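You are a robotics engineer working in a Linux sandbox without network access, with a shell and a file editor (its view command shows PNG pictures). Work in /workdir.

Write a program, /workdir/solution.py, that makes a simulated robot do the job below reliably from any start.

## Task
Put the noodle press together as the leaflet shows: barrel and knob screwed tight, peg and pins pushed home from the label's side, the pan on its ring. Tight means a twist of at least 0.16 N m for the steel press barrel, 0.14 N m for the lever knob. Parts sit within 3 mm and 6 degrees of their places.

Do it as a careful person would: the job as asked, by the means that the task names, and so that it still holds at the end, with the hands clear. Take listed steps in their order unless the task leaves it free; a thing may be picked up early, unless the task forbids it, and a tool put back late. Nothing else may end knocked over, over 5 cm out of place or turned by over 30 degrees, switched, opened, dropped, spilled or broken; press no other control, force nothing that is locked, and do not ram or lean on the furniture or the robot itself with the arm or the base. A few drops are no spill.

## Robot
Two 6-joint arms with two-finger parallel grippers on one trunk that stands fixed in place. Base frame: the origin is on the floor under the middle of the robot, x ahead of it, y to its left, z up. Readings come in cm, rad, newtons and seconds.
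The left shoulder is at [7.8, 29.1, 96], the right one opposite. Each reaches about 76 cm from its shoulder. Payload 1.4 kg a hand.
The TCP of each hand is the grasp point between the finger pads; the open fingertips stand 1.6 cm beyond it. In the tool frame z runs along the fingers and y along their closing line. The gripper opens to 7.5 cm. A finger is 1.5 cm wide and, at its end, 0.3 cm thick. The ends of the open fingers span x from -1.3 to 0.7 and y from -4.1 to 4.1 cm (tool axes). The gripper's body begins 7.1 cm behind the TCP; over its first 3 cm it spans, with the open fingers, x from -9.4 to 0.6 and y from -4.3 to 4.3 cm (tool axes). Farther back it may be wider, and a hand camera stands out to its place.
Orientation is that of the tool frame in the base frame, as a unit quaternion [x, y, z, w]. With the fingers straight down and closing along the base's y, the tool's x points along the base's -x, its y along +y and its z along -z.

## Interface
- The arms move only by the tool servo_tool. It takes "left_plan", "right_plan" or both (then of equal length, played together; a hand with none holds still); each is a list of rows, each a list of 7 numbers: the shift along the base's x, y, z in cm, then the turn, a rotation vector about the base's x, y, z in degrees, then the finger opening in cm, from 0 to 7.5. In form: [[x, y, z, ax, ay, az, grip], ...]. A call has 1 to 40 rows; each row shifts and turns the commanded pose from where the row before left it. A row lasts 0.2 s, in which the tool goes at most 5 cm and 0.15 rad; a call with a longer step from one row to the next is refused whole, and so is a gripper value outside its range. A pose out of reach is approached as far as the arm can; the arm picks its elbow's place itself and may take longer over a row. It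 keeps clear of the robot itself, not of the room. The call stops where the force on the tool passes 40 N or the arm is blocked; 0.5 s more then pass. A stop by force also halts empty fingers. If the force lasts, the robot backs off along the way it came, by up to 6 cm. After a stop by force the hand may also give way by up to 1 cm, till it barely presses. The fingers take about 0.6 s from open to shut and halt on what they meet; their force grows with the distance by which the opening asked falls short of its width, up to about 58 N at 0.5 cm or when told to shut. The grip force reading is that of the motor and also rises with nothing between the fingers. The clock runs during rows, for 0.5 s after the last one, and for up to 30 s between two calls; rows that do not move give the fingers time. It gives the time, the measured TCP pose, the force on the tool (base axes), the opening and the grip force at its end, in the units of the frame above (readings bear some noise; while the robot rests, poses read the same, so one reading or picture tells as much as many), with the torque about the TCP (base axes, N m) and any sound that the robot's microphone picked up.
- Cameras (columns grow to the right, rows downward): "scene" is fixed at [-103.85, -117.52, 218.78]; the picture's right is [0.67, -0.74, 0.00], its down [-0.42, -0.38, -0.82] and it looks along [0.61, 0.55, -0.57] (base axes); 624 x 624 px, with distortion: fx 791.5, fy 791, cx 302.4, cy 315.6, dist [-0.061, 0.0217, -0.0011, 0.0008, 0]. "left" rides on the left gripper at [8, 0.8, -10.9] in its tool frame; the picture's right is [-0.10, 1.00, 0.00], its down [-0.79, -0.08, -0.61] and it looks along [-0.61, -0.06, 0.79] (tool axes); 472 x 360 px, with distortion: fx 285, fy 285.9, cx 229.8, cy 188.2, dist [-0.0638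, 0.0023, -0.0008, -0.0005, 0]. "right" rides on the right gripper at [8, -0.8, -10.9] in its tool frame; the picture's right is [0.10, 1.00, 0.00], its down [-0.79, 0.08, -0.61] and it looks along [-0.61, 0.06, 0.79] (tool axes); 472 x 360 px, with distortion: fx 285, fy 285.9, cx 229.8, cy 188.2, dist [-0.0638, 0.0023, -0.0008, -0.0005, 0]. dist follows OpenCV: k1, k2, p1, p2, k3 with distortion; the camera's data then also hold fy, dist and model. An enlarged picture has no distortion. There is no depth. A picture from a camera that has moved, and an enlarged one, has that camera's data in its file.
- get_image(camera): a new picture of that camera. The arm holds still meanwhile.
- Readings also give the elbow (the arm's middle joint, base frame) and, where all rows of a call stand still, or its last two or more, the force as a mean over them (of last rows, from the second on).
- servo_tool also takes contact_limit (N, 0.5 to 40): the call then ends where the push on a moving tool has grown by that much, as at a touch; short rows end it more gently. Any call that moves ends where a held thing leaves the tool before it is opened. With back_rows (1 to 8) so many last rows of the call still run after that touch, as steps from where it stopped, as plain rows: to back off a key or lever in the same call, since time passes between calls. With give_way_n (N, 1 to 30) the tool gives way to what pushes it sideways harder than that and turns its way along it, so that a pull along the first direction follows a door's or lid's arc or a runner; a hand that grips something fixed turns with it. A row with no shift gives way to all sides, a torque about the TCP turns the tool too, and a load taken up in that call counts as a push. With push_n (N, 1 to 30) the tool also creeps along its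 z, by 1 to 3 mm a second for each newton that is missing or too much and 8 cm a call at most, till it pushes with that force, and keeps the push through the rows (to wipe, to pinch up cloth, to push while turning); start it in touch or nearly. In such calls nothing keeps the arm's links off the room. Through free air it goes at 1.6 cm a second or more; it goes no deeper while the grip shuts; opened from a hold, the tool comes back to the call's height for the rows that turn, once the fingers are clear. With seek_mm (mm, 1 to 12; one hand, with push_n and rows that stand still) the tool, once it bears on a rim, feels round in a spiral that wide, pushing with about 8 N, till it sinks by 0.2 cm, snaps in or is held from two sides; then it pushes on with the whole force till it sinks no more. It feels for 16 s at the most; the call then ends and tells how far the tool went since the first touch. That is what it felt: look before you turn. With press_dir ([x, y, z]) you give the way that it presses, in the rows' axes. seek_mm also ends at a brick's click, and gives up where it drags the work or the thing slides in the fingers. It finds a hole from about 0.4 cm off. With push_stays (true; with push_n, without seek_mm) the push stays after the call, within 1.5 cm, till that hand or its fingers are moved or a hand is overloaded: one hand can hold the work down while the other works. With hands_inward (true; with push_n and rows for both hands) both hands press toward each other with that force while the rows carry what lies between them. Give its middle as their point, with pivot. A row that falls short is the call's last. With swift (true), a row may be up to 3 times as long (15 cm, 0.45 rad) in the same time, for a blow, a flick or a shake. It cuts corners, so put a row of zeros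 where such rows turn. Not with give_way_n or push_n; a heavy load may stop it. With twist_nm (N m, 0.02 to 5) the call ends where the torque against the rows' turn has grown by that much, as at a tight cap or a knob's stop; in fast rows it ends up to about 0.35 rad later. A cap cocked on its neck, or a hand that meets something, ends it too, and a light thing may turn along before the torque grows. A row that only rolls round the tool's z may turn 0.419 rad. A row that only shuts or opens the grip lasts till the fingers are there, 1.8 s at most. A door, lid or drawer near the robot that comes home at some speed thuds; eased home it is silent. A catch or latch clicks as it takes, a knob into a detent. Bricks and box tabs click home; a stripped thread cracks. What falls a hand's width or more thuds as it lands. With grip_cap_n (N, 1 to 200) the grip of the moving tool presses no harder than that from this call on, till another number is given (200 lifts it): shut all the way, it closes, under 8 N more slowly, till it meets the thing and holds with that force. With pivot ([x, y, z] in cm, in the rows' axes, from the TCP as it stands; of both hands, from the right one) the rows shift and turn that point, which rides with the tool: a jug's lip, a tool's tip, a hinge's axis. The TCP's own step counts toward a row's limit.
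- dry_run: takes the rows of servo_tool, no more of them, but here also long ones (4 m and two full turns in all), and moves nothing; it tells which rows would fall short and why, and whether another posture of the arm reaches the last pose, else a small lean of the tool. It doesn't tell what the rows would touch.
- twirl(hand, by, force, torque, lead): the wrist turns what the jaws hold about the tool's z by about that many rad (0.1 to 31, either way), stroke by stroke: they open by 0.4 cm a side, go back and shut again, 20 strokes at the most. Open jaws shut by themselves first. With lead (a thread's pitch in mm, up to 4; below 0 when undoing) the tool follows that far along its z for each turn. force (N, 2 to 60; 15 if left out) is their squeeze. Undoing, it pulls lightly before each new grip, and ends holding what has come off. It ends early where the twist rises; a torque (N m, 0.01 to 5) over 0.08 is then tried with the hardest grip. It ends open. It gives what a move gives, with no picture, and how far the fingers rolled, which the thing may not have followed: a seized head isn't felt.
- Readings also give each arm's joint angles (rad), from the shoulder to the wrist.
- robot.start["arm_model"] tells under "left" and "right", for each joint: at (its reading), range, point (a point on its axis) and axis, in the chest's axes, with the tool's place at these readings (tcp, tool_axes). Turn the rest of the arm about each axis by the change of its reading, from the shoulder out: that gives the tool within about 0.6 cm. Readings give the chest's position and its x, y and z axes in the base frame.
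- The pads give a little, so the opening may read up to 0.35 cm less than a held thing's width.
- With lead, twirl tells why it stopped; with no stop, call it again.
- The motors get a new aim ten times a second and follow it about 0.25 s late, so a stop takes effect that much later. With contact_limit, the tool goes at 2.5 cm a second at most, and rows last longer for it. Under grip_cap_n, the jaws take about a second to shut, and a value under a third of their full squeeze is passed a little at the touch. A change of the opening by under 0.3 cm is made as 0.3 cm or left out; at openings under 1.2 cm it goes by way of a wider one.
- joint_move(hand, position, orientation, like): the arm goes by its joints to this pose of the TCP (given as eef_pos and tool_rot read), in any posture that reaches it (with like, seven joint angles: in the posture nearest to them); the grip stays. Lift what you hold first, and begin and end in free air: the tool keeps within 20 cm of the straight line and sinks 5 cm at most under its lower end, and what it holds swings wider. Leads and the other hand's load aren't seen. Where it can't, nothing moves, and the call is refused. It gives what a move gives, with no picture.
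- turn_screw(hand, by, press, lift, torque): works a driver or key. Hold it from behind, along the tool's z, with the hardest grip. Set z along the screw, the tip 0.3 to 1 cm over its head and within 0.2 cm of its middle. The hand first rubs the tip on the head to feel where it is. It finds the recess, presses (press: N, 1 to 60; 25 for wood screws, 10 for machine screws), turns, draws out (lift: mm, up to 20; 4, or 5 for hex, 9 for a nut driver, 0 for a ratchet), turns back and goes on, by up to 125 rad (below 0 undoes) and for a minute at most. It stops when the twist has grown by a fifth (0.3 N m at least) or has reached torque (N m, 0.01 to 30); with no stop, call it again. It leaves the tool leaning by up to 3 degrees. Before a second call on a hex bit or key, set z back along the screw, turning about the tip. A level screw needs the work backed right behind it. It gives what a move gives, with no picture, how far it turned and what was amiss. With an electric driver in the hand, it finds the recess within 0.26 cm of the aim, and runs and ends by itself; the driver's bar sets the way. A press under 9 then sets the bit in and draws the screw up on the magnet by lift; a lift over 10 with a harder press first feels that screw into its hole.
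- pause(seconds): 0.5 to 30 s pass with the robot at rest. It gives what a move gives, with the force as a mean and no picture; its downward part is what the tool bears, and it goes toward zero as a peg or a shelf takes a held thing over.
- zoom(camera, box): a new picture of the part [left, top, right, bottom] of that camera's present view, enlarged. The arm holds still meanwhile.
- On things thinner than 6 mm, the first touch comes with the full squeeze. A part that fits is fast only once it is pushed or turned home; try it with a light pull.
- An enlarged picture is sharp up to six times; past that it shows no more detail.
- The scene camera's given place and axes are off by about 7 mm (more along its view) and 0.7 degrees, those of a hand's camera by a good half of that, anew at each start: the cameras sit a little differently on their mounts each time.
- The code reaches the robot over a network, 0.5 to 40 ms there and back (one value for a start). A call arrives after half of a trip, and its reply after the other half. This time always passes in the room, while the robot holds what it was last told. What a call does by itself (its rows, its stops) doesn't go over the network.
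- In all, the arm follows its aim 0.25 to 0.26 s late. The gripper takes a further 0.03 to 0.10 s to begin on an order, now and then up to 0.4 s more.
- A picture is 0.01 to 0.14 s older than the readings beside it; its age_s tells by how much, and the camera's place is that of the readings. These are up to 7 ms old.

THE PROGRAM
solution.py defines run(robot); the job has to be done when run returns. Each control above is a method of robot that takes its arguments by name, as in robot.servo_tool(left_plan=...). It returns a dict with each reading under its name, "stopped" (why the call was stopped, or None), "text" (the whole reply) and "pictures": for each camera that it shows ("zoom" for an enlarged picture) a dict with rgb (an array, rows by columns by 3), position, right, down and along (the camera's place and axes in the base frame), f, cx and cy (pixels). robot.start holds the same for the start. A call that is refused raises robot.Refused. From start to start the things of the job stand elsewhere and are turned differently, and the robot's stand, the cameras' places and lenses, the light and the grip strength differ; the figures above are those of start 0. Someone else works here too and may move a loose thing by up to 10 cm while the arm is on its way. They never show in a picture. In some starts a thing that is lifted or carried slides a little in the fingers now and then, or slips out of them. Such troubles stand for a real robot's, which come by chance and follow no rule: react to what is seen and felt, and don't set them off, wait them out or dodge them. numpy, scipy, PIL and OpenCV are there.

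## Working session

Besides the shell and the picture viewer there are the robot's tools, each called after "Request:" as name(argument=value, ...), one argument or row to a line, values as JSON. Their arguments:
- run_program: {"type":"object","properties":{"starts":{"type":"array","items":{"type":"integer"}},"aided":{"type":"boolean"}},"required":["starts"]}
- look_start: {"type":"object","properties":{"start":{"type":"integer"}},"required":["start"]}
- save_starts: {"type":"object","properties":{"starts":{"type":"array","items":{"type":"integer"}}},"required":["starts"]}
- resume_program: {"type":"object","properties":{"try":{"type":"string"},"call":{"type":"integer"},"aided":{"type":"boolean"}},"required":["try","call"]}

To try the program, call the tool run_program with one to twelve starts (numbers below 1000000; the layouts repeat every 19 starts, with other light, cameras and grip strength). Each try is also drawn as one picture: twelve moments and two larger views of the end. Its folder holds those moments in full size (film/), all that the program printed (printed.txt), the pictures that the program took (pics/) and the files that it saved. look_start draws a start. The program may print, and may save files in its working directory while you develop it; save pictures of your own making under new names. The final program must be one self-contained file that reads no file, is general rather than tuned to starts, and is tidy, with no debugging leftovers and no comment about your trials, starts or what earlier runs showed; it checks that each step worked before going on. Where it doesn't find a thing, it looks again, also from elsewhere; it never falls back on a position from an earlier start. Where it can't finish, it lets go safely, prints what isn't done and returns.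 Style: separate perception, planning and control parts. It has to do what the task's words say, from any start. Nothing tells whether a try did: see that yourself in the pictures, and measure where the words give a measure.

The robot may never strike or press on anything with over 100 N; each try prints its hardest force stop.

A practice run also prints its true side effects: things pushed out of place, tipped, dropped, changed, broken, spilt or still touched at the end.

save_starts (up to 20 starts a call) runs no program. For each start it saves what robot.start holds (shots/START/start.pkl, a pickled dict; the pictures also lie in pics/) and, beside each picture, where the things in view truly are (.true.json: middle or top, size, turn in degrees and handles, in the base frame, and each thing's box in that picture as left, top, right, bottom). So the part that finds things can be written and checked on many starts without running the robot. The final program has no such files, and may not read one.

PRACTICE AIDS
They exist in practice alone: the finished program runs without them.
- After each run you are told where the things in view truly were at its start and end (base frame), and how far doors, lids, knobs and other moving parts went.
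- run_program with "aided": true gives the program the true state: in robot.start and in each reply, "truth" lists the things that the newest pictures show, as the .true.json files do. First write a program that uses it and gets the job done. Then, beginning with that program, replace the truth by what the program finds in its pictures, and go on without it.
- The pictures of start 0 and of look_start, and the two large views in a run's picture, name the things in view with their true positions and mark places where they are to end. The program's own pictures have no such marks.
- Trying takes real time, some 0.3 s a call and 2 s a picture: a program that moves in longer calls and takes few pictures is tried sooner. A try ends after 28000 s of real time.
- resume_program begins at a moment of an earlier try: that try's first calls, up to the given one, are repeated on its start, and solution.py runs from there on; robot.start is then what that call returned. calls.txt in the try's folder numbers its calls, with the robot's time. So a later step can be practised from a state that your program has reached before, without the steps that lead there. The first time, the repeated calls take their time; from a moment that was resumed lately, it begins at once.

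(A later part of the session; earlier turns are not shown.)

```bash
cd /workdir && cat src/g_job.py | sed -n '420,900p'
```

```text
    def measure(self, arm, step, body, spread):
        """Fit the press, the parts that guide a step, and its own part to the sights, all as one arm reads its pose."""
        stand, slacks = self.room.stand, [p.stance.slack for p in self.sights if p.camera != arm.hand]
        for slack in slacks:
            slack.spread = spread6(0.25, 0.4)
        stand_on_bench(stand, on_bench(*place_of(stand.pose())), spread6((0.4, 0.4, 0.2), (0.3, 0.3, 1.5)))
        body.loosen(spread)
        guides = [self.room.seated[name] for name in step.guides]
        found = fit_jointly(self.sights, [stand, *guides, body], self.room.bodies, slacks)
        say("measure", [(round(q, 2), n) for q, n in found.values()], "stand", stand.error.value, "part", body.error.value,
            "slack", slacks[0].value, "guides", self.guidance(step))
        if max(quality * (count > 25) for quality, count in (found[b] for b in [stand, *guides])) < 0.4:
            self.room.lose(stand)
            raise Stuck("the stand is not where it was")
        return found[body][0]

    def line_up(self, arm, step):
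        """Bring the held part to wait before its place, in that of its like turns which suits the arm best."""
        stand, body, other = self.room.stand, arm.held, self.rig.other(arm)
        for _ in range(3):
            costs = self.planner.seat_costs(arm, step, body, inv(body.local())[None], np.array([arm.held_width]),
                                            stand.pose(), leeway=0.7 if step.kind in DRIVEN else 0.5)[0]
            say("line up", step.name, costs.min())
            if np.isinf(costs.min()):
                break
            body.rest = body.rest @ inv(SYMMETRY[step.kind][costs.argmin()])
            self.begin_way(arm, stand.pose() @ step.route @ inv(body.local()))
            self.sights = []
            self.watch(arm, step.stages[0])
            self.look(arm, other)
            slid = self.check_hold(arm, self.sights)
            if step.kind in SCREWED and body.local()[2, 2] > -np.cos(6 * DEG):
                break
            if slid < 1.2:
                self.measure(arm, step.stages[0], body, HELD_SPREAD)
                return
        self.put_away(arm)
        raise Stuck("the %s sits badly in the fingers" % body.kind)

    def approach(self, arm, step, aside=np.zeros(3)):
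        """One joint alone moves the tip along a sure line, as friction locks the others.

        Gives the pose to hover at, that joint's step for each cm inward, and the line's direction."""
        way, tip = self.way(arm, step)
        q = arm.calibration.inverse(moved(way[1], aside + (step.hover + 0.1) * self.inward(step)))
        if np.isnan(q).any():
            raise Stuck("out of the %s arm's reach" % arm.hand)
        slopes = jacobian(arm.hand, q, tip)[:3, :3].T
        joint = np.abs(unit(slopes) @ self.inward(step)).argmax()
        lead = np.eye(6)[joint] / (slopes[joint] @ self.inward(step))
        return arm.calibration.forward(q - (step.hover + 0.1) * lead), lead, unit(slopes[joint])

    def aim(self, arm, step, aside):
        """Bring the held part to hover right before its place, till a new look changes little."""
        for looks in range(5):
            if looks:
                self.look(arm, self.rig.other(arm))
                self.measure(arm, step, arm.held, 0.5 * HELD_SPREAD)
            (target, _, line), tip = self.approach(arm, step, aside), self.way(arm, step)[1]
            miss = pose_error(arm.tool(), target, tip)
            if norm(pose_error(arm.tool(), target)[:3]) > 0.7:
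                self.rig.glide(arm, target, pace=0.6)
            self.rig.settle(arm, target, tip, 0.3, 1.3, axis=line, along=0.5, spin=step.spin, tries=3)
            left = self.rig.settle(arm, target, tip, step.aim, 2.0, axis=line, along=0.3, spin=step.spin, tries=12)
            if looks and left < 2 and norm(np.cross(miss[:3], line)) < 0.2 and norm(miss[3:]) < 3 * DEG:
                break
        miss = pose_error(arm.tool(), target, tip)
        say("miss", in_stand(self, miss[:3] - line * (miss[:3] @ line)), in_stand(self, miss[3:]) / DEG, "line", in_stand(self, line), looks, left)

    def off_line(self, arm, step):
        """The shift that would bring the part's tip onto its way, in the directions in which that is narrow."""
        (way, tip), axes = self.way(arm, step), self.room.stand.pose()[:3, :3]
        return axes @ (step.narrow * (pose_error(arm.tool(), way[2], tip)[:3] @ axes))

    def touch(self, arm, step, wanted):
        """Advance the part till it is no more than wanted short of its seat, or stays on the rim."""
        lead, short, lag = self.approach(arm, step)[1], self.shortfall(arm, step), 0.0
        first = max(short - step.depth - 0.25, 0.1)
        self.rig.follow({arm: arm.joints() + np.outer([0.5, 1.0], first * lead)}, free=False)
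        for _ in range(12):
            before, short = short, self.shortfall(arm, step)
            lag = (lag + 0.2 - (before - short)) * (before - short < 0.15)
            say("feel", round(step.depth - short, 2), round(lag, 2), in_stand(self, pose_error(self.way(arm, step)[0][-1], arm.tool(), self.way(arm, step)[1])[:3]))
            if short < wanted or lag > (0.3 if short < step.depth + 0.2 else 0.7):
                break
            self.rig.nudge(arm, 0.2 * lead)

    def stir(self, arm, step, push, sway):
        """Sway the part's tip on the rim, and lean it toward its line while it is pushed inward; forces in N."""
        inward, tip, off = self.inward(step), self.way(arm, step)[1], self.off_line(arm, step)
        across, wrenches = np.cross(inward, self.room.stand.pose()[:3, 0]), []
        for i in range(20):
            side = sway * turn(inward, 0.7 * abs(i - 9))[:3, :3] @ across + off / max(norm(off), 0.15)
            wiggle = arm.wrench(side, tip) + np.r_[0, 0, 0, 0.33 * np.sin(1.1 * i) * inward] * (step.kind not in DRIVEN)
            wrenches.append(min((19 - i) / 3, 1) * wiggle + arm.wrench(push * inward, tip))
        self.rig.press({arm: (np.tile(arm.joints(), (20, 1)), np.array(wrenches))})
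        say("stirred", round(step.depth - self.shortfall(arm, step), 2), in_stand(self, pose_error(self.way(arm, step)[0][-1], arm.tool(), tip)[:3]))

    def feel_in(self, arm, step):
        """Bring the part's tip to the rim and, with a stir if need be, past it; tells whether it has passed."""
        wanted = max(step.depth - 0.45, 0.1)
        self.touch(arm, step, wanted)
        if step.kind in SCREWED:
            return norm(self.off_line(arm, step)) < 0.5
        for push, sway, reach in STIRS[:step.stirs]:
            if self.shortfall(arm, step) > wanted and norm(self.off_line(arm, step)) < reach:
                self.stir(arm, step, push, sway)
        if step.kind not in DRIVEN:
            return self.shortfall(arm, step) < max(wanted, 0.35) and norm(self.off_line(arm, step)) < 0.6
        self.sights = []
        self.look(arm, self.rig.other(arm))
        self.measure(arm, step, arm.held, 0.3 * HELD_SPREAD)
        say("seen", round(step.depth - self.shortfall(arm, step), 2), in_stand(self, -self.off_line(arm, step)))
        return self.shortfall(arm, step) < step.depth - 0.25 and norm(self.off_line(arm, step)) < 0.25

    def push_in(self, arm, step):
        """Advance a part that has passed the rim with as much force as it takes; tells whether it is home."""
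        (*_, goal), tip = self.way(arm, step)
        inward, force, sliding, short = self.inward(step), 0.0, 0.0, self.shortfall(arm, step)
        berth = self.room.stand.pose()[:3, :3] @ step.berth
        for _ in range(24):
            before, aim = short, max(short - 1.2, -0.25)
            target = moved(goal, berth * (aim > 0.3) - aim * inward)
            self.rig.press({arm: (self.rig.line(arm, [target], 0.4), arm.wrench(force * inward, tip))})
            short = self.shortfall(arm, step)
            say("push", round(force, 1), "at", in_stand(self, pose_error(goal, arm.tool(), tip)[:3]), in_stand(self, pose_error(goal, arm.tool())[3:]) / DEG, "F", in_stand(self, arm.force))
            sliding = force if before - short > 0.3 else sliding
            most = sliding + step.firm if short < 0.2 else 24.0 if short < step.depth - 0.7 else 10.0
            if before - short < 0.1 and force >= most or short < (-0.45 if step.firm else 0.3):
                break
            force = np.clip(force + min(5 * (short - aim - 0.15), 4) + 4 * (short < 0.2), 0, max(most, force))
        for force in (2.0, 3.5, 5.0) if berth.any() and short < 0.35 else ():
            self.rig.press({arm: (self.rig.line(arm, [goal], 0.4), arm.wrench(-force * unit(berth), tip))})
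            say("snug", in_stand(self, pose_error(goal, arm.tool(), tip)[:3]))
            if pose_error(goal, arm.tool(), tip)[:3] @ unit(berth) < 0.05:
                break
        return short < 0.35 and (short > -0.45 or not step.firm)

    def back_up(self, arm, step):
        """Bring the other hand's fingertips to the far face of the press; gives its pose and their point."""
        other, stand, inward = self.rig.other(arm), self.room.stand, self.inward(step)
        tool, touch = self.planner.backing(other, step, arm.calibration.inverse(self.way(arm, step)[0][1:]))
        other.grip = BACKINGS[step.name][1]
        self.go(other, other.calibration.inverse(moved(tool, 4.0 * inward)))
        self.rig.glide(other, moved(tool, 1.5 * inward), pace=0.8)
        other.stance.slack.spread = spread6(0.3, 0.4)
        seen = fit([self.rig.picture(other.hand)], [stand, *self.room.seated.values()], self.room.bodies, [other.stance.slack], fixed=True)
        say("backer", [(round(q, 2), n) for q, n in seen.values()], other.stance.slack.value, (inv(stand.pose()) @ tool)[:3, :3].T.ravel())
        tool = tool @ inv(twist(other.stance.slack.value))
        self.rig.glide(other, moved(tool, 0.3 * inward), pace=0.5)
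        self.rig.settle(other, moved(tool, 0.2 * inward), touch, within=0.25, angle=2.0, axis=inward, along=0.15, tries=3)
        return tool, touch

    def drive(self, arm, step):
        """Push a peg or pin in while the other hand pushes back; tells whether it is seen to be home."""
        (*_, goal), tip = self.way(arm, step)
        other, inward, short = self.rig.other(arm), self.inward(step), self.shortfall(arm, step)
        tool, touch = self.back_up(arm, step)
        force, balance, sliding = 0.0, 0.0, 0.0
        try:
            for _ in range(60):
                before, target = short, moved(goal, -max(short - 0.5, -0.3) * inward)
                self.rig.press({arm: (self.rig.line(arm, [target], 0.3), arm.wrench(force * inward, tip)),
                                other: (other.joints()[None], other.wrench(-max(force + balance, 0) * inward, touch))})
                miss = pose_error(arm.tool(), goal, tip)[:3]
                yielded = pose_error(tool, other.tool(), touch)[:3] @ inward
                short = miss @ inward + max(yielded, 0) * (force > 3)
                say("drive", force, balance, "at", in_stand(self, -miss), in_stand(self, pose_error(goal, arm.tool())[3:]) / DEG, "F", in_stand(self, arm.force),
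                    "back", in_stand(self, pose_error(tool, other.tool(), touch)[:3]), "F", in_stand(self, other.force))
                balance = np.clip(balance + 4 * (yielded - np.clip(yielded, -0.35, 0.15)) * (force > 0), -3, 5)
                stalled = before - short < 0.2
                if stalled and force >= (max(sliding + 6, 12) if short < 0.25 else 28):
                    break
                if norm(np.cross(miss, inward)) > 0.8 or yielded > 1.2:
                    break
                force, sliding = force + 2.0 * stalled, force if short > 0.5 else sliding
        finally:
            self.rig.relax(arm, other)
            self.rig.glide(other, moved(other.tool(), 4.0 * inward), free=False)
        self.look_anew(arm, step, step.seat[:3, 3] - 0.3 * step.inward)
        return self.shortfall(arm, step) < 0.17

    def is_caught(self, arm):
        """Whether the held part withstands being lifted off its thread and led to either side."""
        places, along, lift = [], self.room.stand.pose()[:3, 0], 0.5 * Z
        self.rig.relax(arm)
        tool = arm.tool()
        for offset in (lift, lift + 0.9 * along, lift - 0.9 * along, lift, 0.3 * lift):
            self.rig.glide(arm, moved(tool, offset), pace=0.5, free=False)
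            places.append(arm.tool()[:3, 3] @ along)
            say("shove", in_stand(self, (arm.tool() - tool)[:3, 3]))
        say("caught?", places[1] - places[2])
        return places[1] - places[2] < 0.9

    def screw(self, arm, step):
        """Turn the part on stroke by stroke till it withstands the tightening torque; tells whether the thread took.

        The torque swings the lever through its play, so the last grip closes across the press and draws it back."""
        body, goal, stand = arm.held, self.way(arm, step)[0][-1], self.room.stand.pose()
        seat, grasp, down = goal @ body.local(), inv(body.local()), np.r_[-3 * Z, 0, 0, 0]
        self.park(self.rig.other(arm))
        back, on = self.planner.roll_range(arm, goal, arm.held_width + 1.6, [body])
        crosswise = max(np.linspace(back, max(on - 0.5, back), 20),
                        key=lambda angle: abs((seat @ turn(Z, -angle) @ grasp)[:3, 1] @ stand[:3, 1]))
        say("range", back, on, crosswise)

        def rolled():
            return wrap(yaw_of(goal) - yaw_of(arm.tool()) - (back + on) / 2) + (back + on) / 2

        def arc(start, end, pace, height):
            angles = np.linspace(start, end, int(abs(end - start) / pace) + 2)
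            return arm.calibration.inverse(np.array([moved(seat @ turn(Z, -a) @ grasp, height * Z) for a in angles]))

        def stroke(angles, **stops):
            """Turn on through some angles; tells whether the torque has come."""
            height = max((arm.tool() - goal)[2, 3], 0)
            for start, end in zip(angles, angles[1:]):
                self.rig.press({arm: (arc(start, end, 0.05, height)[1:], down)}, **stops)
                say('stroke at', pose_error(goal, arm.tool())[:3], 'roll %.3f' % rolled(), 'F', arm.force, 'T', arm.torque, 'w', arm.width)
                if norm((arm.tool() - goal)[:2, 3]) > 1.0:
                    raise Stuck("the fingers walk off")
                if arm.torque[2] > TIGHT:
                    return True
            return False

        def resists():
            """Turn on as far as the wrist goes; where the robot stops for torque, try again slowly."""
            for _ in range(8):
                if rolled() > on - 0.15 or stroke(rolled() + 0.04 * np.arange(4)):
                    break
                if arm.torque[2] < 0.6 * TIGHT:
                    with contextlib.suppress(Halted):
                        stroke(np.linspace(rolled(), on, 2 + int((on - rolled()) / 1.9)), twist_nm=0.2)
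            return arm.torque[2] > TIGHT or rolled() < on - 0.15

        def regrip(angle):
            self.rig.relax(arm)
            self.rig.set_grip(arm, arm.held_width + 1.6)
            self.rig.follow({arm: arc(rolled(), angle, 0.12, 0.3)}, free=False)
            self.rig.set_aim(arm, arm.aim)
            self.rig.set_grip(arm, 0.0)
            if not arm.holds():
                raise Stuck("the %s has left the fingers" % body.kind)

        arm.weight = 0.0
        for count in range(int(60 / max(on - back, 1.0))):
            tightens = resists()
            sunk = (arm.tool() - goal)[2, 3] < (-0.3 if self.fast else 0.15)
            if not count and (sunk or not self.is_caught(arm)):
                return False
            self.fast = True
            if tightens:
                regrip(crosswise)
                if stroke(rolled() + 0.035 * np.arange(8)):
                    self.rig.relax(arm)
                    centred = moved(seat @ turn(Z, -rolled()) @ grasp, -stand[:3, :3] @ self.guidance(step))
                    say("to centre", in_stand(self, pose_error(centred, arm.tool())[:3]))
                    centred[2, 3] = arm.tool()[2, 3]
                    self.rig.settle(arm, centred, within=0.08, angle=3.0, along=0.4, spin=20.0, tries=5)
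                    self.rig.press({arm: (np.tile(arm.joints(), (2, 1)), 2 * down)})
                    say("centred", in_stand(self, pose_error(centred, arm.tool())[:3]), arm.torque)
                    return True
            regrip(back)
        raise Stuck("the %s does not tighten" % body.kind)

    def look_anew(self, arm, step, point=None):
        """After a touch, measure the held part afresh and from a new side."""
        self.watch(arm, step, point)
        self.sights = []
        self.look(arm, self.rig.other(arm))
        if point is None and self.check_hold(arm, self.sights) > 1.2:
            raise Stuck("the %s has shifted in the fingers" % step.kind)
        self.measure(arm, step, arm.held, HELD_SPREAD)

    def enter(self, arm, step):
        """Take the held part through one stage of its way, with new aims as long as it stays on the rim."""
        finish = self.screw if step.kind in SCREWED else self.drive if step.kind in DRIVEN else self.push_in
        for attempt in range(8):
            inward = self.inward(step)
            if not self.fast:
                self.aim(arm, step, np.cross(inward, self.planner.random.normal(size=3)) * 0.015 * attempt)
            passed = self.fast or self.feel_in(arm, step)
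            home = passed and finish(arm, step)
            say("inserted", step.name, passed, home, "short by", self.shortfall(arm, step))
            self.fast = passed and step.kind in GRIPPED and self.shortfall(arm, step) < step.depth - 1.2
            if home or self.fast and attempt > 1 and self.shortfall(arm, step) < 1.2:
                return
            if not self.fast:
                self.rig.relax(arm)
                out = step.depth + step.hover + 0.2 - self.shortfall(arm, step)
                self.rig.glide(arm, moved(arm.tool(), -out * inward), pace=0.4, free=False)
                if step.kind in SCREWED:
                    self.line_up(arm, step)
                else:
                    self.look_anew(arm, step)
        raise Stuck("the %s does not go in" % step.name)

    def set_on(self, arm, step):
        """Lower a part that only rests on its place, with a look at each height; one that is down is just slid."""
        is_down = norm(pose_error(arm.tool(), self.way(arm, step)[0][-1])[:3]) < 1.5
        for height in (0.0,) if is_down else (0.7, 0.2, 0.0):
            (*_, goal), tip = self.way(arm, step)
            self.rig.glide(arm, moved(goal, height * Z), pace=0.6, free=height > 0)
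            self.rig.settle(arm, moved(goal, height * Z), tip, within=0.06 + 0.2 * height, angle=1.3, along=0.2)
            say("set on", height, in_stand(self, pose_error(goal, arm.tool(), tip)[:3]))
            if height:
                self.look(arm, self.rig.other(arm))
                self.measure(arm, step, arm.held, 0.5 * HELD_SPREAD)

    def insert(self, arm, step):
        """Take the held part to its seat and let go. On trouble, draw it out again unless it is fast."""
        try:
            if len(step.stages) > 1 and self.shortfall(arm, step.stages[0]) > 0.3:
                self.enter(arm, step.stages[0])
                self.watch(arm, step)
            (self.set_on if step.kind == "pan" else self.enter)(arm, step)
        except (Stuck, self.rig.robot.Refused):
            self.rig.relax(*self.arms.values())
            if arm.held is None:
                raise
            if arm.holds() and not self.fast and (step.kind not in GRIPPED or self.shortfall(arm, step) > step.depth - 1.5):
                self.rig.glide(arm, *self.room.stand.pose() @ step.route[1::-1] @ inv(arm.held.local()), free=False)
            else:
                self.release(arm, step)
            raise
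        self.release(arm, step)

    def release(self, arm, step):
        short = np.clip(self.shortfall(arm, step), 0, step.depth) * (step.kind not in SCREWED)
        arm.held.put(moved(step.seat, -short * step.inward), spread6(0.3, 3), carrier=self.room.stand)
        self.room.seated[step.name] = arm.held
        self.let_go(arm, step.opening, 4.0)

    def inspect(self, arm, step):
        """Look at a part in the press, if need be from several sides; gives how far it is off its seat, in cm.

        What a peg or pin stands proud counts twice, as it may work further out."""
        body, looks, self.sights = self.room.seated[step.name], [], []
        believed = body.local()
        for attempt in range(3):
            if attempt or step.kind in SCREWED + DRIVEN + ("pan",):
                self.watch(arm, step, apply(believed, np.zeros(3) if step.kind in DRIVEN else body.shape.middle))
            body.put(believed, SEATED_SPREAD.get(step.kind, spread6(0.3, 3)), carrier=self.room.stand)
            self.look(*[self.rig.other(arm)] if attempt else self.arms.values())
            quality = self.measure(arm, step, body, body.error.spread * (1 + (attempt and not looks)))
            turned = untwist(inv(step.seat) @ body.local())[3:] * (1, step.kind not in DRIVEN, step.kind not in SCREWED)
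            middle = apply(body.local(), step.middle) - apply(step.seat, step.middle)
            say("inspect", step.name, quality, middle, turned / DEG)
            if quality > 0.35:
                proud = -2 * (middle @ step.inward) * (step.kind in DRIVEN)
                looks.append((max(norm(middle), proud, norm(turned) / (18 * DEG)), body.local()))
                if looks[-1][0] < step.tolerance or len(looks) == 2:
                    break
        if not looks:
            del self.room.seated[step.name]
            self.room.lose(body)
            raise Stuck("the %s is not in the press" % step.name)
        off, pose = min(looks, key=lambda look: look[0])
        body.put(pose, spread6(0.1, 1), carrier=self.room.stand)
        return off

    def retake(self, step):
        """Grip a part again that is in the press."""
        body = self.room.seated[step.name]
        transfer = self.planner.mending(body, step)
        arm = transfer.arm
        arm.grip = transfer.width + step.opening
        self.begin_way(arm, backed(body.pose() @ transfer.grasp, 4.0)[None])
        self.watch(arm, step, apply(body.local(), body.shape.middle))
        self.inspect(arm, step)
        self.close_on(transfer)
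        self.take_up(transfer)
        del self.room.seated[step.name]
        return arm

    def confirm(self, arm, step, tolerance):
        """Count a step as done only if its part is seen on its seat."""
        self.done.discard(step.name)
        if self.inspect(arm, step) > tolerance:
            raise Stuck("the %s is off its seat" % step.name)
        self.room.seated[step.name].put(step.seat, PLAY.get(step.kind, spread6(0.04, 0.3)), carrier=self.room.stand)
        self.done.add(step.name)

    def install(self, step):
        """One try at a step. A part that is left off its seat is taken again on the next; one that is done is looked at."""
        if step.name in self.done:
            return self.confirm(self.arms["left"], step, step.tolerance)
        mending = step.name in self.room.seated
        if mending:
            arm = self.retake(step)
        else:
            arm = next((a for a in self.arms.values() if a.held), None)
            wants_new_grasp = self.attempt % 3 == 2
            if arm and (arm.held.kind != step.kind or wants_new_grasp):
                self.put_away(arm)
            arm = arm if arm and arm.held else self.fetch(step)
            self.line_up(arm, step)
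        self.fast = mending and (step.kind in GRIPPED and self.shortfall(arm, step) < step.depth - 0.7 or step.kind in SCREWED)
        self.insert(arm, step)
        self.confirm(arm, step, step.tolerance + 0.05 * mending * self.attempt)

    # ---- the whole job

    def recover(self):
        """Press on nothing any more, and notice what has left the fingers."""
        self.rig.relax(*self.arms.values())
        for arm in self.arms.values():
            if arm.held and not arm.holds():
                self.room.lose(arm.held)
                arm.held = None

    def persist(self, action, *arguments, tries=10):
        """Try something again and again, less choosy each time, and find what has gone missing in between."""
        for attempt in range(tries):
            self.attempt, self.planner.unrest = attempt, 0.5 * attempt
            try:
                if attempt:
                    self.recover()
                self.search()
                return action(*arguments)
            except (Stuck, self.rig.robot.Refused) as trouble:
                say("TROUBLE", trouble)
                if attempt == tries - 1:
                    raise

    def stand_back(self):
        """Put down what is still held, and take both hands away from the work."""
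        for arm in self.arms.values():
            for action in (lambda: arm.held and self.put_away(arm), lambda: self.park(arm)):
                with contextlib.suppress(Stuck, self.rig.robot.Refused):
                    self.persist(action, tries=3)
```

```bash
cd /workdir && cat src/d_room.py
```

```text
# ======================================================================================
# Perception 3: what is believed about the bench
# ======================================================================================

FIXTURES = ("leaflet", "block", "rest")
INVENTORY = ("leaflet", "pan", "lever", "block", "rest", "upright", "upright", "plunger", "head", "die", "knob",
             "peg", "pin", "pin", "barrel")

# The space that things may fill as long as their places are not known.
UNSEEN = (Shape().box(0, 100, -100, 100, 60, 95.5, edges=False).box(64, 100, -100, 100, 60, 103, edges=False)
          .box(74, 100, -100, 100, 60, 180, edges=False))
WALL = Shape().box(0, 30, -120, 120, 60, 200, edges=False)
REACH_AREA = np.array([(x, y) for x in np.arange(15, 80, 2.5) for y in np.arange(-60, 86, 2.5)])


class Room:
    """The things whose places are known, and the kinds of those that are missing."""

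    def __init__(self):
        self.bodies, self.seated, self.stand = [], {}, None
        self.missing, self.last_seen = list(INVENTORY), []
        self.obstacles, self.top = [], True
        self.bench = self.off_bench = np.zeros((0, 2))

    def loose(self):
        return [b for b in self.bodies if b.carrier is None and b is not self.stand and b.kind not in FIXTURES]

    def solids(self, but=()):
        """Shapes, poses and extra berths of all that stands still."""
        found = list(self.obstacles)
        for body in self.bodies:
            if body not in but and (body.carrier is None or body.carrier is self.stand):
                free = body.carrier is None and body is not self.stand
                found.append((body.shape, body.pose(), free * (0.6 if body.kind == "upright" else 0.2)))
        return found

    def map_bench(self, top):
        """Take over the cells of the bench's top; a wall may stand behind its far edge."""
        cells = np.argwhere(np.ones(CELLS, bool)[::3, ::3]) * 3
        inside, rim = (cv2.morphologyEx(top.astype(np.uint8), op, np.ones((7, 7)))[tuple(cells.T)] > 0
                       for op in (cv2.MORPH_ERODE, cv2.MORPH_GRADIENT))
        self.top, self.bench, self.off_bench = top, CORNER + CELL * cells[inside], CORNER + CELL * cells[rim]
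        self.obstacles = [(WALL, shift(self.bench[:, 0].max(), 0, 0), 0.0)]

    def lose(self, body):
        self.last_seen.append(body.middle())
        self.missing.append(body.kind)
        if body is not self.stand:
            self.bodies.remove(body)

    def check(self, pictures):
        """Give up the belief in things on the bench whose places show the bare bench."""
        for body in [b for b in self.bodies if b.carrier is None and b.kind not in self.missing]:
            paint, bare, counts = colour_agreement(pictures, body, self.bodies)
            if sum(counts) > 150 and bare > paint + 0.15:
                stand_on_bench(body, body.pose(), on_top(0.5, 3))
                if fit([p for p, count in zip(pictures, counts) if count > 30], [body], self.bodies)[body][0] < 0.42:
                    self.lose(body)

    def seek(self, pictures, upset):
        """Look for the missing things and give those found. Upset ones may lie on any side, also on the stand's base."""
        if "stand" in self.missing:
            others = [b for b in self.bodies if b.carrier is None and b is not self.stand]
            found = Finder(pictures, others, self.top).find("stand", [np.eye(4)], 3)
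            if found is None:
                return []
            stand_on_bench(self.stand, found.pose(), on_top(0.3, 2))
            self.missing.remove("stand")
        finder, known = Finder(pictures, self.bodies, self.top), len(self.bodies)
        for kind in sorted(self.missing, key=INVENTORY.index):
            rests = [moved(rest, height * Z) for height in (0.0, 1.6) for rest in rest_poses(kind)]
            found = finder.find(kind, rests, lean=2.5) if upset and kind not in FIXTURES else finder.find(kind, rests[:1])
            if found is not None:
                finder.accept(found)
                self.bodies.append(found)
                self.missing.remove(kind)
        if not self.missing:
            self.last_seen = []
        return self.bodies[known:]
```

```bash
cd /workdir && grep -n "def \|^class " src/e_plan.py && sed -n '/^class Planner/,/def view/p' src/e_plan.py && sed -n '/    def relay/,/    def stand_is_placed/p' src/e_plan.py
```

```text
14:class Stuck(Exception):
18:class Halted(Stuck):
22:class Space:
25:    def __init__(self, arm, solids, other, width, load=None):
34:    def joints(self, tools):
37:    def room(self, q):
40:    def gaps(self, q, bench=True):
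46:    def _gaps(self, q, bench):
66:def straight(a, b, step=0.035):
70:def find_path(space, start, goal, margin=FREE, trail=(), tries=500):
77:    def free_part(a, b):
84:    def is_free(a, b):
127:def backed(tools, distance):
131:def bench_gaps(tools, width):
138:def way_costs(space, ways, leeway=0.0):
156:def around(count):
194:def halfway_poses(kind, pose):
201:class Grasps:
206:    def __init__(self, kind, down, bold):
228:def opening(width):
237:class Step:
247:    def __init__(self, name, kind, seat, entry, guides=(), hover=0.5, aside=(0, 0, 0), tip=(0, 0, 0), opener=None,
263:    def liking(self, grasps):
309:def is_parked(arm):
313:def bench_ways(tools):
318:def basis(first, hint):
325:def footprint_gaps(places, points):
333:def place_of(pose):
337:def bench_poses(places):
345:def sliding_wrenches(poses, points):
352:class Transfer:
355:    def __init__(self, body, arm, grasp, width, cost, spot=None):
359:class Planner:
360:    def __init__(self, room, arms):
366:    def partner(self, arm):
369:    def space(self, arm, width, but=(), other=None, load=False, unseen=True):
382:    def path(self, arm, goal):
390:    def view(self, arm, points, distances=(15, 30), shun=(), but=(), other=None, lowest=12, roam=False):
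419:    def survey(self, arm, points, count):
443:    def grasps(self, kind, pose, bold=False):
450:    def costs(self, arm, ways, widths, but=(), snug=False, leeway=0.0):
458:    def clearance(self, transfer):
463:    def pick_costs(self, arm, body, grasps, leeway=0.0):
467:    def seat_costs(self, arm, step, body, poses, widths, stand, leeway=0.0):
477:    def roll_range(self, arm, tool, width, but):
486:    def backing(self, arm, step, other):
505:    def direct(self, body, step, leeway):
519:    def mending(self, body, step):
533:    def blockers(self, body):
548:    def spots(self, body, rest, keep_out, shunned):
564:    def handover(self, body, leeway):
593:    def relay(self, body, rest, step, keep_out, shunned=(), leeway=0.0):
599:        def prospects(arm, poses, widths, costs, leeway):
608:        def checked(planner, arms, spot):
640:    def slide(self, body):
667:    def work_pose(self):
671:    def stand_is_placed(self):
675:    def future(self, step, parts=()):
683:    def work_costs(self, arm, step):
692:    def shadowed(self):
703:    def strokes(self, places, first_only=False):
739:    def stand_route(self):
class Planner:
    def __init__(self, room, arms):
        self.room, self.arms = room, arms
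        self.random = np.random.default_rng(0)
        self.known_grasps = {}
        self.unrest = 0.0

    def partner(self, arm):
        return self.arms[HANDS[1 - HANDS.index(arm.hand)]]

    def space(self, arm, width, but=(), other=None, load=False, unseen=True):
        """The other arm is taken to be at the given joint angles; if there are none, parked."""
        partner = self.partner(arm)
        riding = hand_balls(partner.width)
        if partner.held:
            skin = apply(partner.held.local(), partner.held.shape.skin)
            riding = np.vstack([riding, np.c_[skin, np.full(len(skin), 0.5)]])
        centres, radii = partner.calibration.balls(np.reshape(PARKED if other is None else other, (-1, 6)), riding)
        balls = centres.reshape(-1, 3), np.tile(radii, len(centres))
        carried = apply(arm.held.local(), arm.held.shape.skin) if load and arm.held else None
        unknown = [(UNSEEN, np.eye(4), 0.0)] if self.room.missing and unseen else []
        return Space(arm, self.room.solids(but) + [(TRUNK, np.eye(4), 0.0)] + unknown, balls, width, carried)

    def path(self, arm, goal):
        """A path with as wide a berth as can be had; a load gets more, as it may slide in the fingers."""
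        space = self.space(arm, max(arm.width, arm.grip), other=self.partner(arm).joints(), load=True)
        for margin in (3.5, FREE) if arm.held else (FREE,):
            with contextlib.suppress(Stuck):
                return find_path(space, arm.joints(), goal, margin, tries=120)
        return find_path(space, arm.joints(), goal, 1.2 - 0.15 * min(self.unrest, 4), arm.trail)

    def view(self, arm, points, distances=(15, 30), shun=(), but=(), other=None, lowest=12, roam=False):
    def relay(self, body, rest, step, keep_out, shunned=(), leeway=0.0):
        """The best way to put a part down elsewhere, lying in a given way, so that it can go on from there, or None."""
        spots, spot_costs = self.spots(body, rest, keep_out, shunned)
        if not len(spots):
            return None

        def prospects(arm, poses, widths, costs, leeway):
            costs = np.where(bench_gaps(spots[0] @ poses, widths + 2.2) + leeway > FINE, costs, np.inf)
            few = np.argsort(costs)[:min(np.isfinite(costs).sum(), 40)]
            space = self.space(arm, 0)
            room = space.room(space.joints(bench_ways(spots[:, None] @ poses[few])[..., (0, 2, 3), :, :]))
            room = (room + (0.06, 0, 0.06)).min(-1)
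            rough = np.where(room > ROOM, costs[few] + 0.15 / np.clip(room, ROOM, 0.4), np.inf)
            return arm, poses[few], widths[few], costs[few], leeway, rough

        def checked(planner, arms, spot):
            options = [(np.inf, None, None, None)]
            for arm, poses, widths, costs, leeway, rough in arms:
                top = np.argsort(rough[spot])[:min(np.isfinite(rough[spot]).sum(), 8)]
                found = planner.costs(arm, bench_ways(spots[spot] @ poses[top]), widths[top], [body], leeway=leeway)
                options += [(cost, arm, poses[i], widths[i]) for cost, i in zip(costs[top] + found, top)]
            return min(options, key=lambda o: o[0])

        arms = self.arms.values()
        if isinstance(body.carrier, Arm):
            puts = [prospects(body.carrier, inv(body.local())[None], np.array([body.carrier.held_width]), np.zeros(1), 0.6)]
        else:
            now = self.grasps(body.kind, body.pose(), leeway > 0)
            puts = [prospects(a, now.poses, now.widths, self.pick_costs(a, body, now, leeway), leeway) for a in arms]
        if not any(np.isfinite(p[-1]).any() for p in puts):
            return None
        later, future = self.grasps(body.kind, rest), self.future(step, self.room.loose())
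        righting = np.where(bench_gaps(shift(0, 0, BENCH) @ rest_poses(body.kind)[0] @ later.poses, 2.0) > FINE, later.costs, np.inf)
        takes = [prospects(a, later.poses, later.widths, self.work_costs(a, step) if rest[2, 2] > 0.88 else righting, 0.0)
                 for a in arms]
        put, take = (np.min([p[-1].min(1, initial=np.inf) for p in side], 0) for side in (puts, takes))
        idle = 30 + norm(spots[:, :2, 3] - (38, 10)) / 4
        rough, best = spot_costs + put + np.minimum(take, idle), None
        for spot in np.argsort(rough)[:min(np.isfinite(rough).sum(), 60)]:
            if best and best.cost < rough[spot] + 0.4:
                break
            cost, arm, grasp, width = checked(self, puts, spot)
            cost += spot_costs[spot] + min(checked(future, takes, spot)[0], idle[spot])
            if cost < (best.cost if best else np.inf):
                best = Transfer(body, arm, grasp, width, cost, spots[spot])
        return best

    def slide(self, body):
        """An arm, its tool's poses and its point of touch to draw a low part nearer with the fingertips."""
        pose = body.pose()
        skin, tips = apply(pose, body.shape.skin), hand_balls(0.0)
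        tops = apply(pose, np.reshape(PRESS_POINTS.get(body.kind, []), (-1, 3)))
        if body.is_upset():
            tops = np.unique([hold[0] for hold in HOLDS[body.kind] + MAKESHIFTS.get(body.kind, [])], axis=0)
            tops = at_height(apply(pose, tops)[:, :2], skin[:, 2].max())
        others = [apply(b.pose(), b.shape.skin)[:, :2] for b in self.room.bodies if b is not body]
        taken, options = cKDTree(np.vstack(others)), []
        for arm, top in itertools.product(self.arms.values(), tops):
            bearing, space = np.arctan2(*(top - arm_base(arm.hand))[1::-1]), self.space(arm, 0, [body])
            tools = np.array([turn(Z, bearing + yaw * DEG) @ turn(Y, (180 - tilt) * DEG) @ turn(Z, roll * DEG)
                              for yaw in (-15, 0, 15) for tilt in range(10, 71, 5) for roll in (0, -20, 20, -45, 45, -90, 90)])
            touches = np.clip(-3 * tools[:, 2, :3], -1, 1) * (0.75, 0.3, 0) + 1.6 * Z
            tools[:, :3, 3] = top - (tools[:, :3, :3] @ touches[..., None])[..., 0]
            clear = [(body.shape.distance(apply(inv(pose) @ tool, tips[:, :3])) - tips[:, 3]).min() > -0.15 for tool in tools]
            for aside, length in itertools.product(range(-60, 61, 20), (4, 7, 10, 13)):
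                pull = -length * turn(Z, bearing + aside * DEG)[:3, 0]
                gap = taken.query(skin[:, :2] + np.linspace(0.2, 1, 8)[:, None, None] * pull[:2])[0].min()
                ways = np.stack([moved(tools, d) for d in (3 * Z, 0 * Z, pull / 2, pull, pull + 3 * Z)], 1)
                costs = way_costs(space, ways) + 2 * tools[:, 2, 2] + 3 / (min(gap, 3) + 0.2) - 0.3 * length * np.cos(aside * DEG)
                costs = np.where(clear, costs, np.inf)
                options.append((costs.min(), arm, ways[costs.argmin()], touches[costs.argmin()]))
        best = min(options, key=lambda o: o[0], default=[np.inf])
        return best[1:] if np.isfinite(best[0]) else None

    def work_pose(self):
        """Where the stand will be for the steps to come."""
        return self.room.stand.pose() if self.stand_is_placed() else on_bench(*WORK_POSE)

    def stand_is_placed(self):
```

```bash
cd /workdir && cat dev/off.py | cut -c1-260
```

```text
"""offline: exec the sources + hooks; ck(path) restores a checkpoint"""
import glob as _g
for _f in sorted(_g.glob('/workdir/src/*.py')): exec(compile(open(_f).read(),_f,'exec'))
exec(open('/workdir/dev/hooks.py').read()); DEV['log']='/dev/stdout'; Rig.play=_play; fit=_fit
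def ck(run,name): return restore(None,'/workdir/runs/%s/ck_%s.pkl'%(run,name))
def plan_map(job,extra=(),k=7):
    """top view: x up, y left"""
    im=np.full((90*k,150*k,3),255,np.uint8); P=lambda p:np.round(np.c_[(90-p[:,1])*k,(100-p[:,0])*k]).astype(np.int32)
    for p in P(job.room.off_bench): cv2.circle(im,tuple(p),1,(150,150,150),-1)
    for b in job.room.bodies:
        for h in b.shape.hulls: cv2.polylines(im,[cv2.convexHull(P(apply(b.pose(),h)))],True,(0,0,200) if b.kind in FIXTURES else (0,0,0))
    for pl in extra: cv2.polylines(im,[P(apply(on_bench(*pl),at_height(oblong(-15,15,-7.5,7.5),0)))],True,(0,160,0))
    return im
def moves(run):
    out=[]
    with open('/workdir/runs/%s/moves.pkl'%run,'rb') as f:
        while True:
            try: out.append(pickle.load(f))
            except EOFError: return out
def pictures_of(run,job,first,last):
    """Pictures of a run rebuilt with a checkpoint's calibration: {call: Picture}"""
    d='/workdir/runs/'+run
    calls=[int(l.split()[0]) for l in open(d+'/calls.txt') if l.split()[-1] in('get_image','zoom')]
    fs=sorted((f for f in _g.glob(d+'/pics/*.png') if int(os.path.basename(f).split('_')[0])>0),key=lambda f:int(os.path.basename(f).split('_')[0]))
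    ms=moves(run); out={}
    for c,f in zip(calls,fs):
        if not first<=c<=last: continue
        data=json.load(open(f[:-4]+'.json')); data['rgb']=cv2.imread(f)[...,::-1]; st={}; reads={}
        for h,a in job.arms.items():
            m=[m for m in ms if m['hand']==h and m['call']<c]
            m=m[-1] if m else dict([m for m in ms if m['hand']==h][0],width=7.5); 
            read=m['read'] if m['call']<c else m['read0']; reads[h]=read
            st[h]=Stance(a.calibration,read,np.clip(2*(m['aims'][-1]-read-m['bias'])/m['friction'],-1,1),m['width'])
        h=min(HANDS,key=lambda h:norm((forward(h,reads[h])@job.arms[h].camera)[:3,3]-data['position']))
        out[c]=Picture(data,h,st,job.arms[h].calibration.mount,forward(h,reads[h]))
    return out
def at_call(run,job,call):
    """set the arms as they stood after a call"""
    ms=moves(run)
    for h,a in job.arms.items():
        m=[m for m in ms if m['hand']==h and m['call']<=call][-1]
        a.read,a.aim,a.width,a.bias,a.friction=m['read'],m['aims'][-1],m['width'],m['bias'],m['friction']; a.grip=a.width
        a.stance=Stance(a.calibration,a.read,a.strain(),a.width)
```

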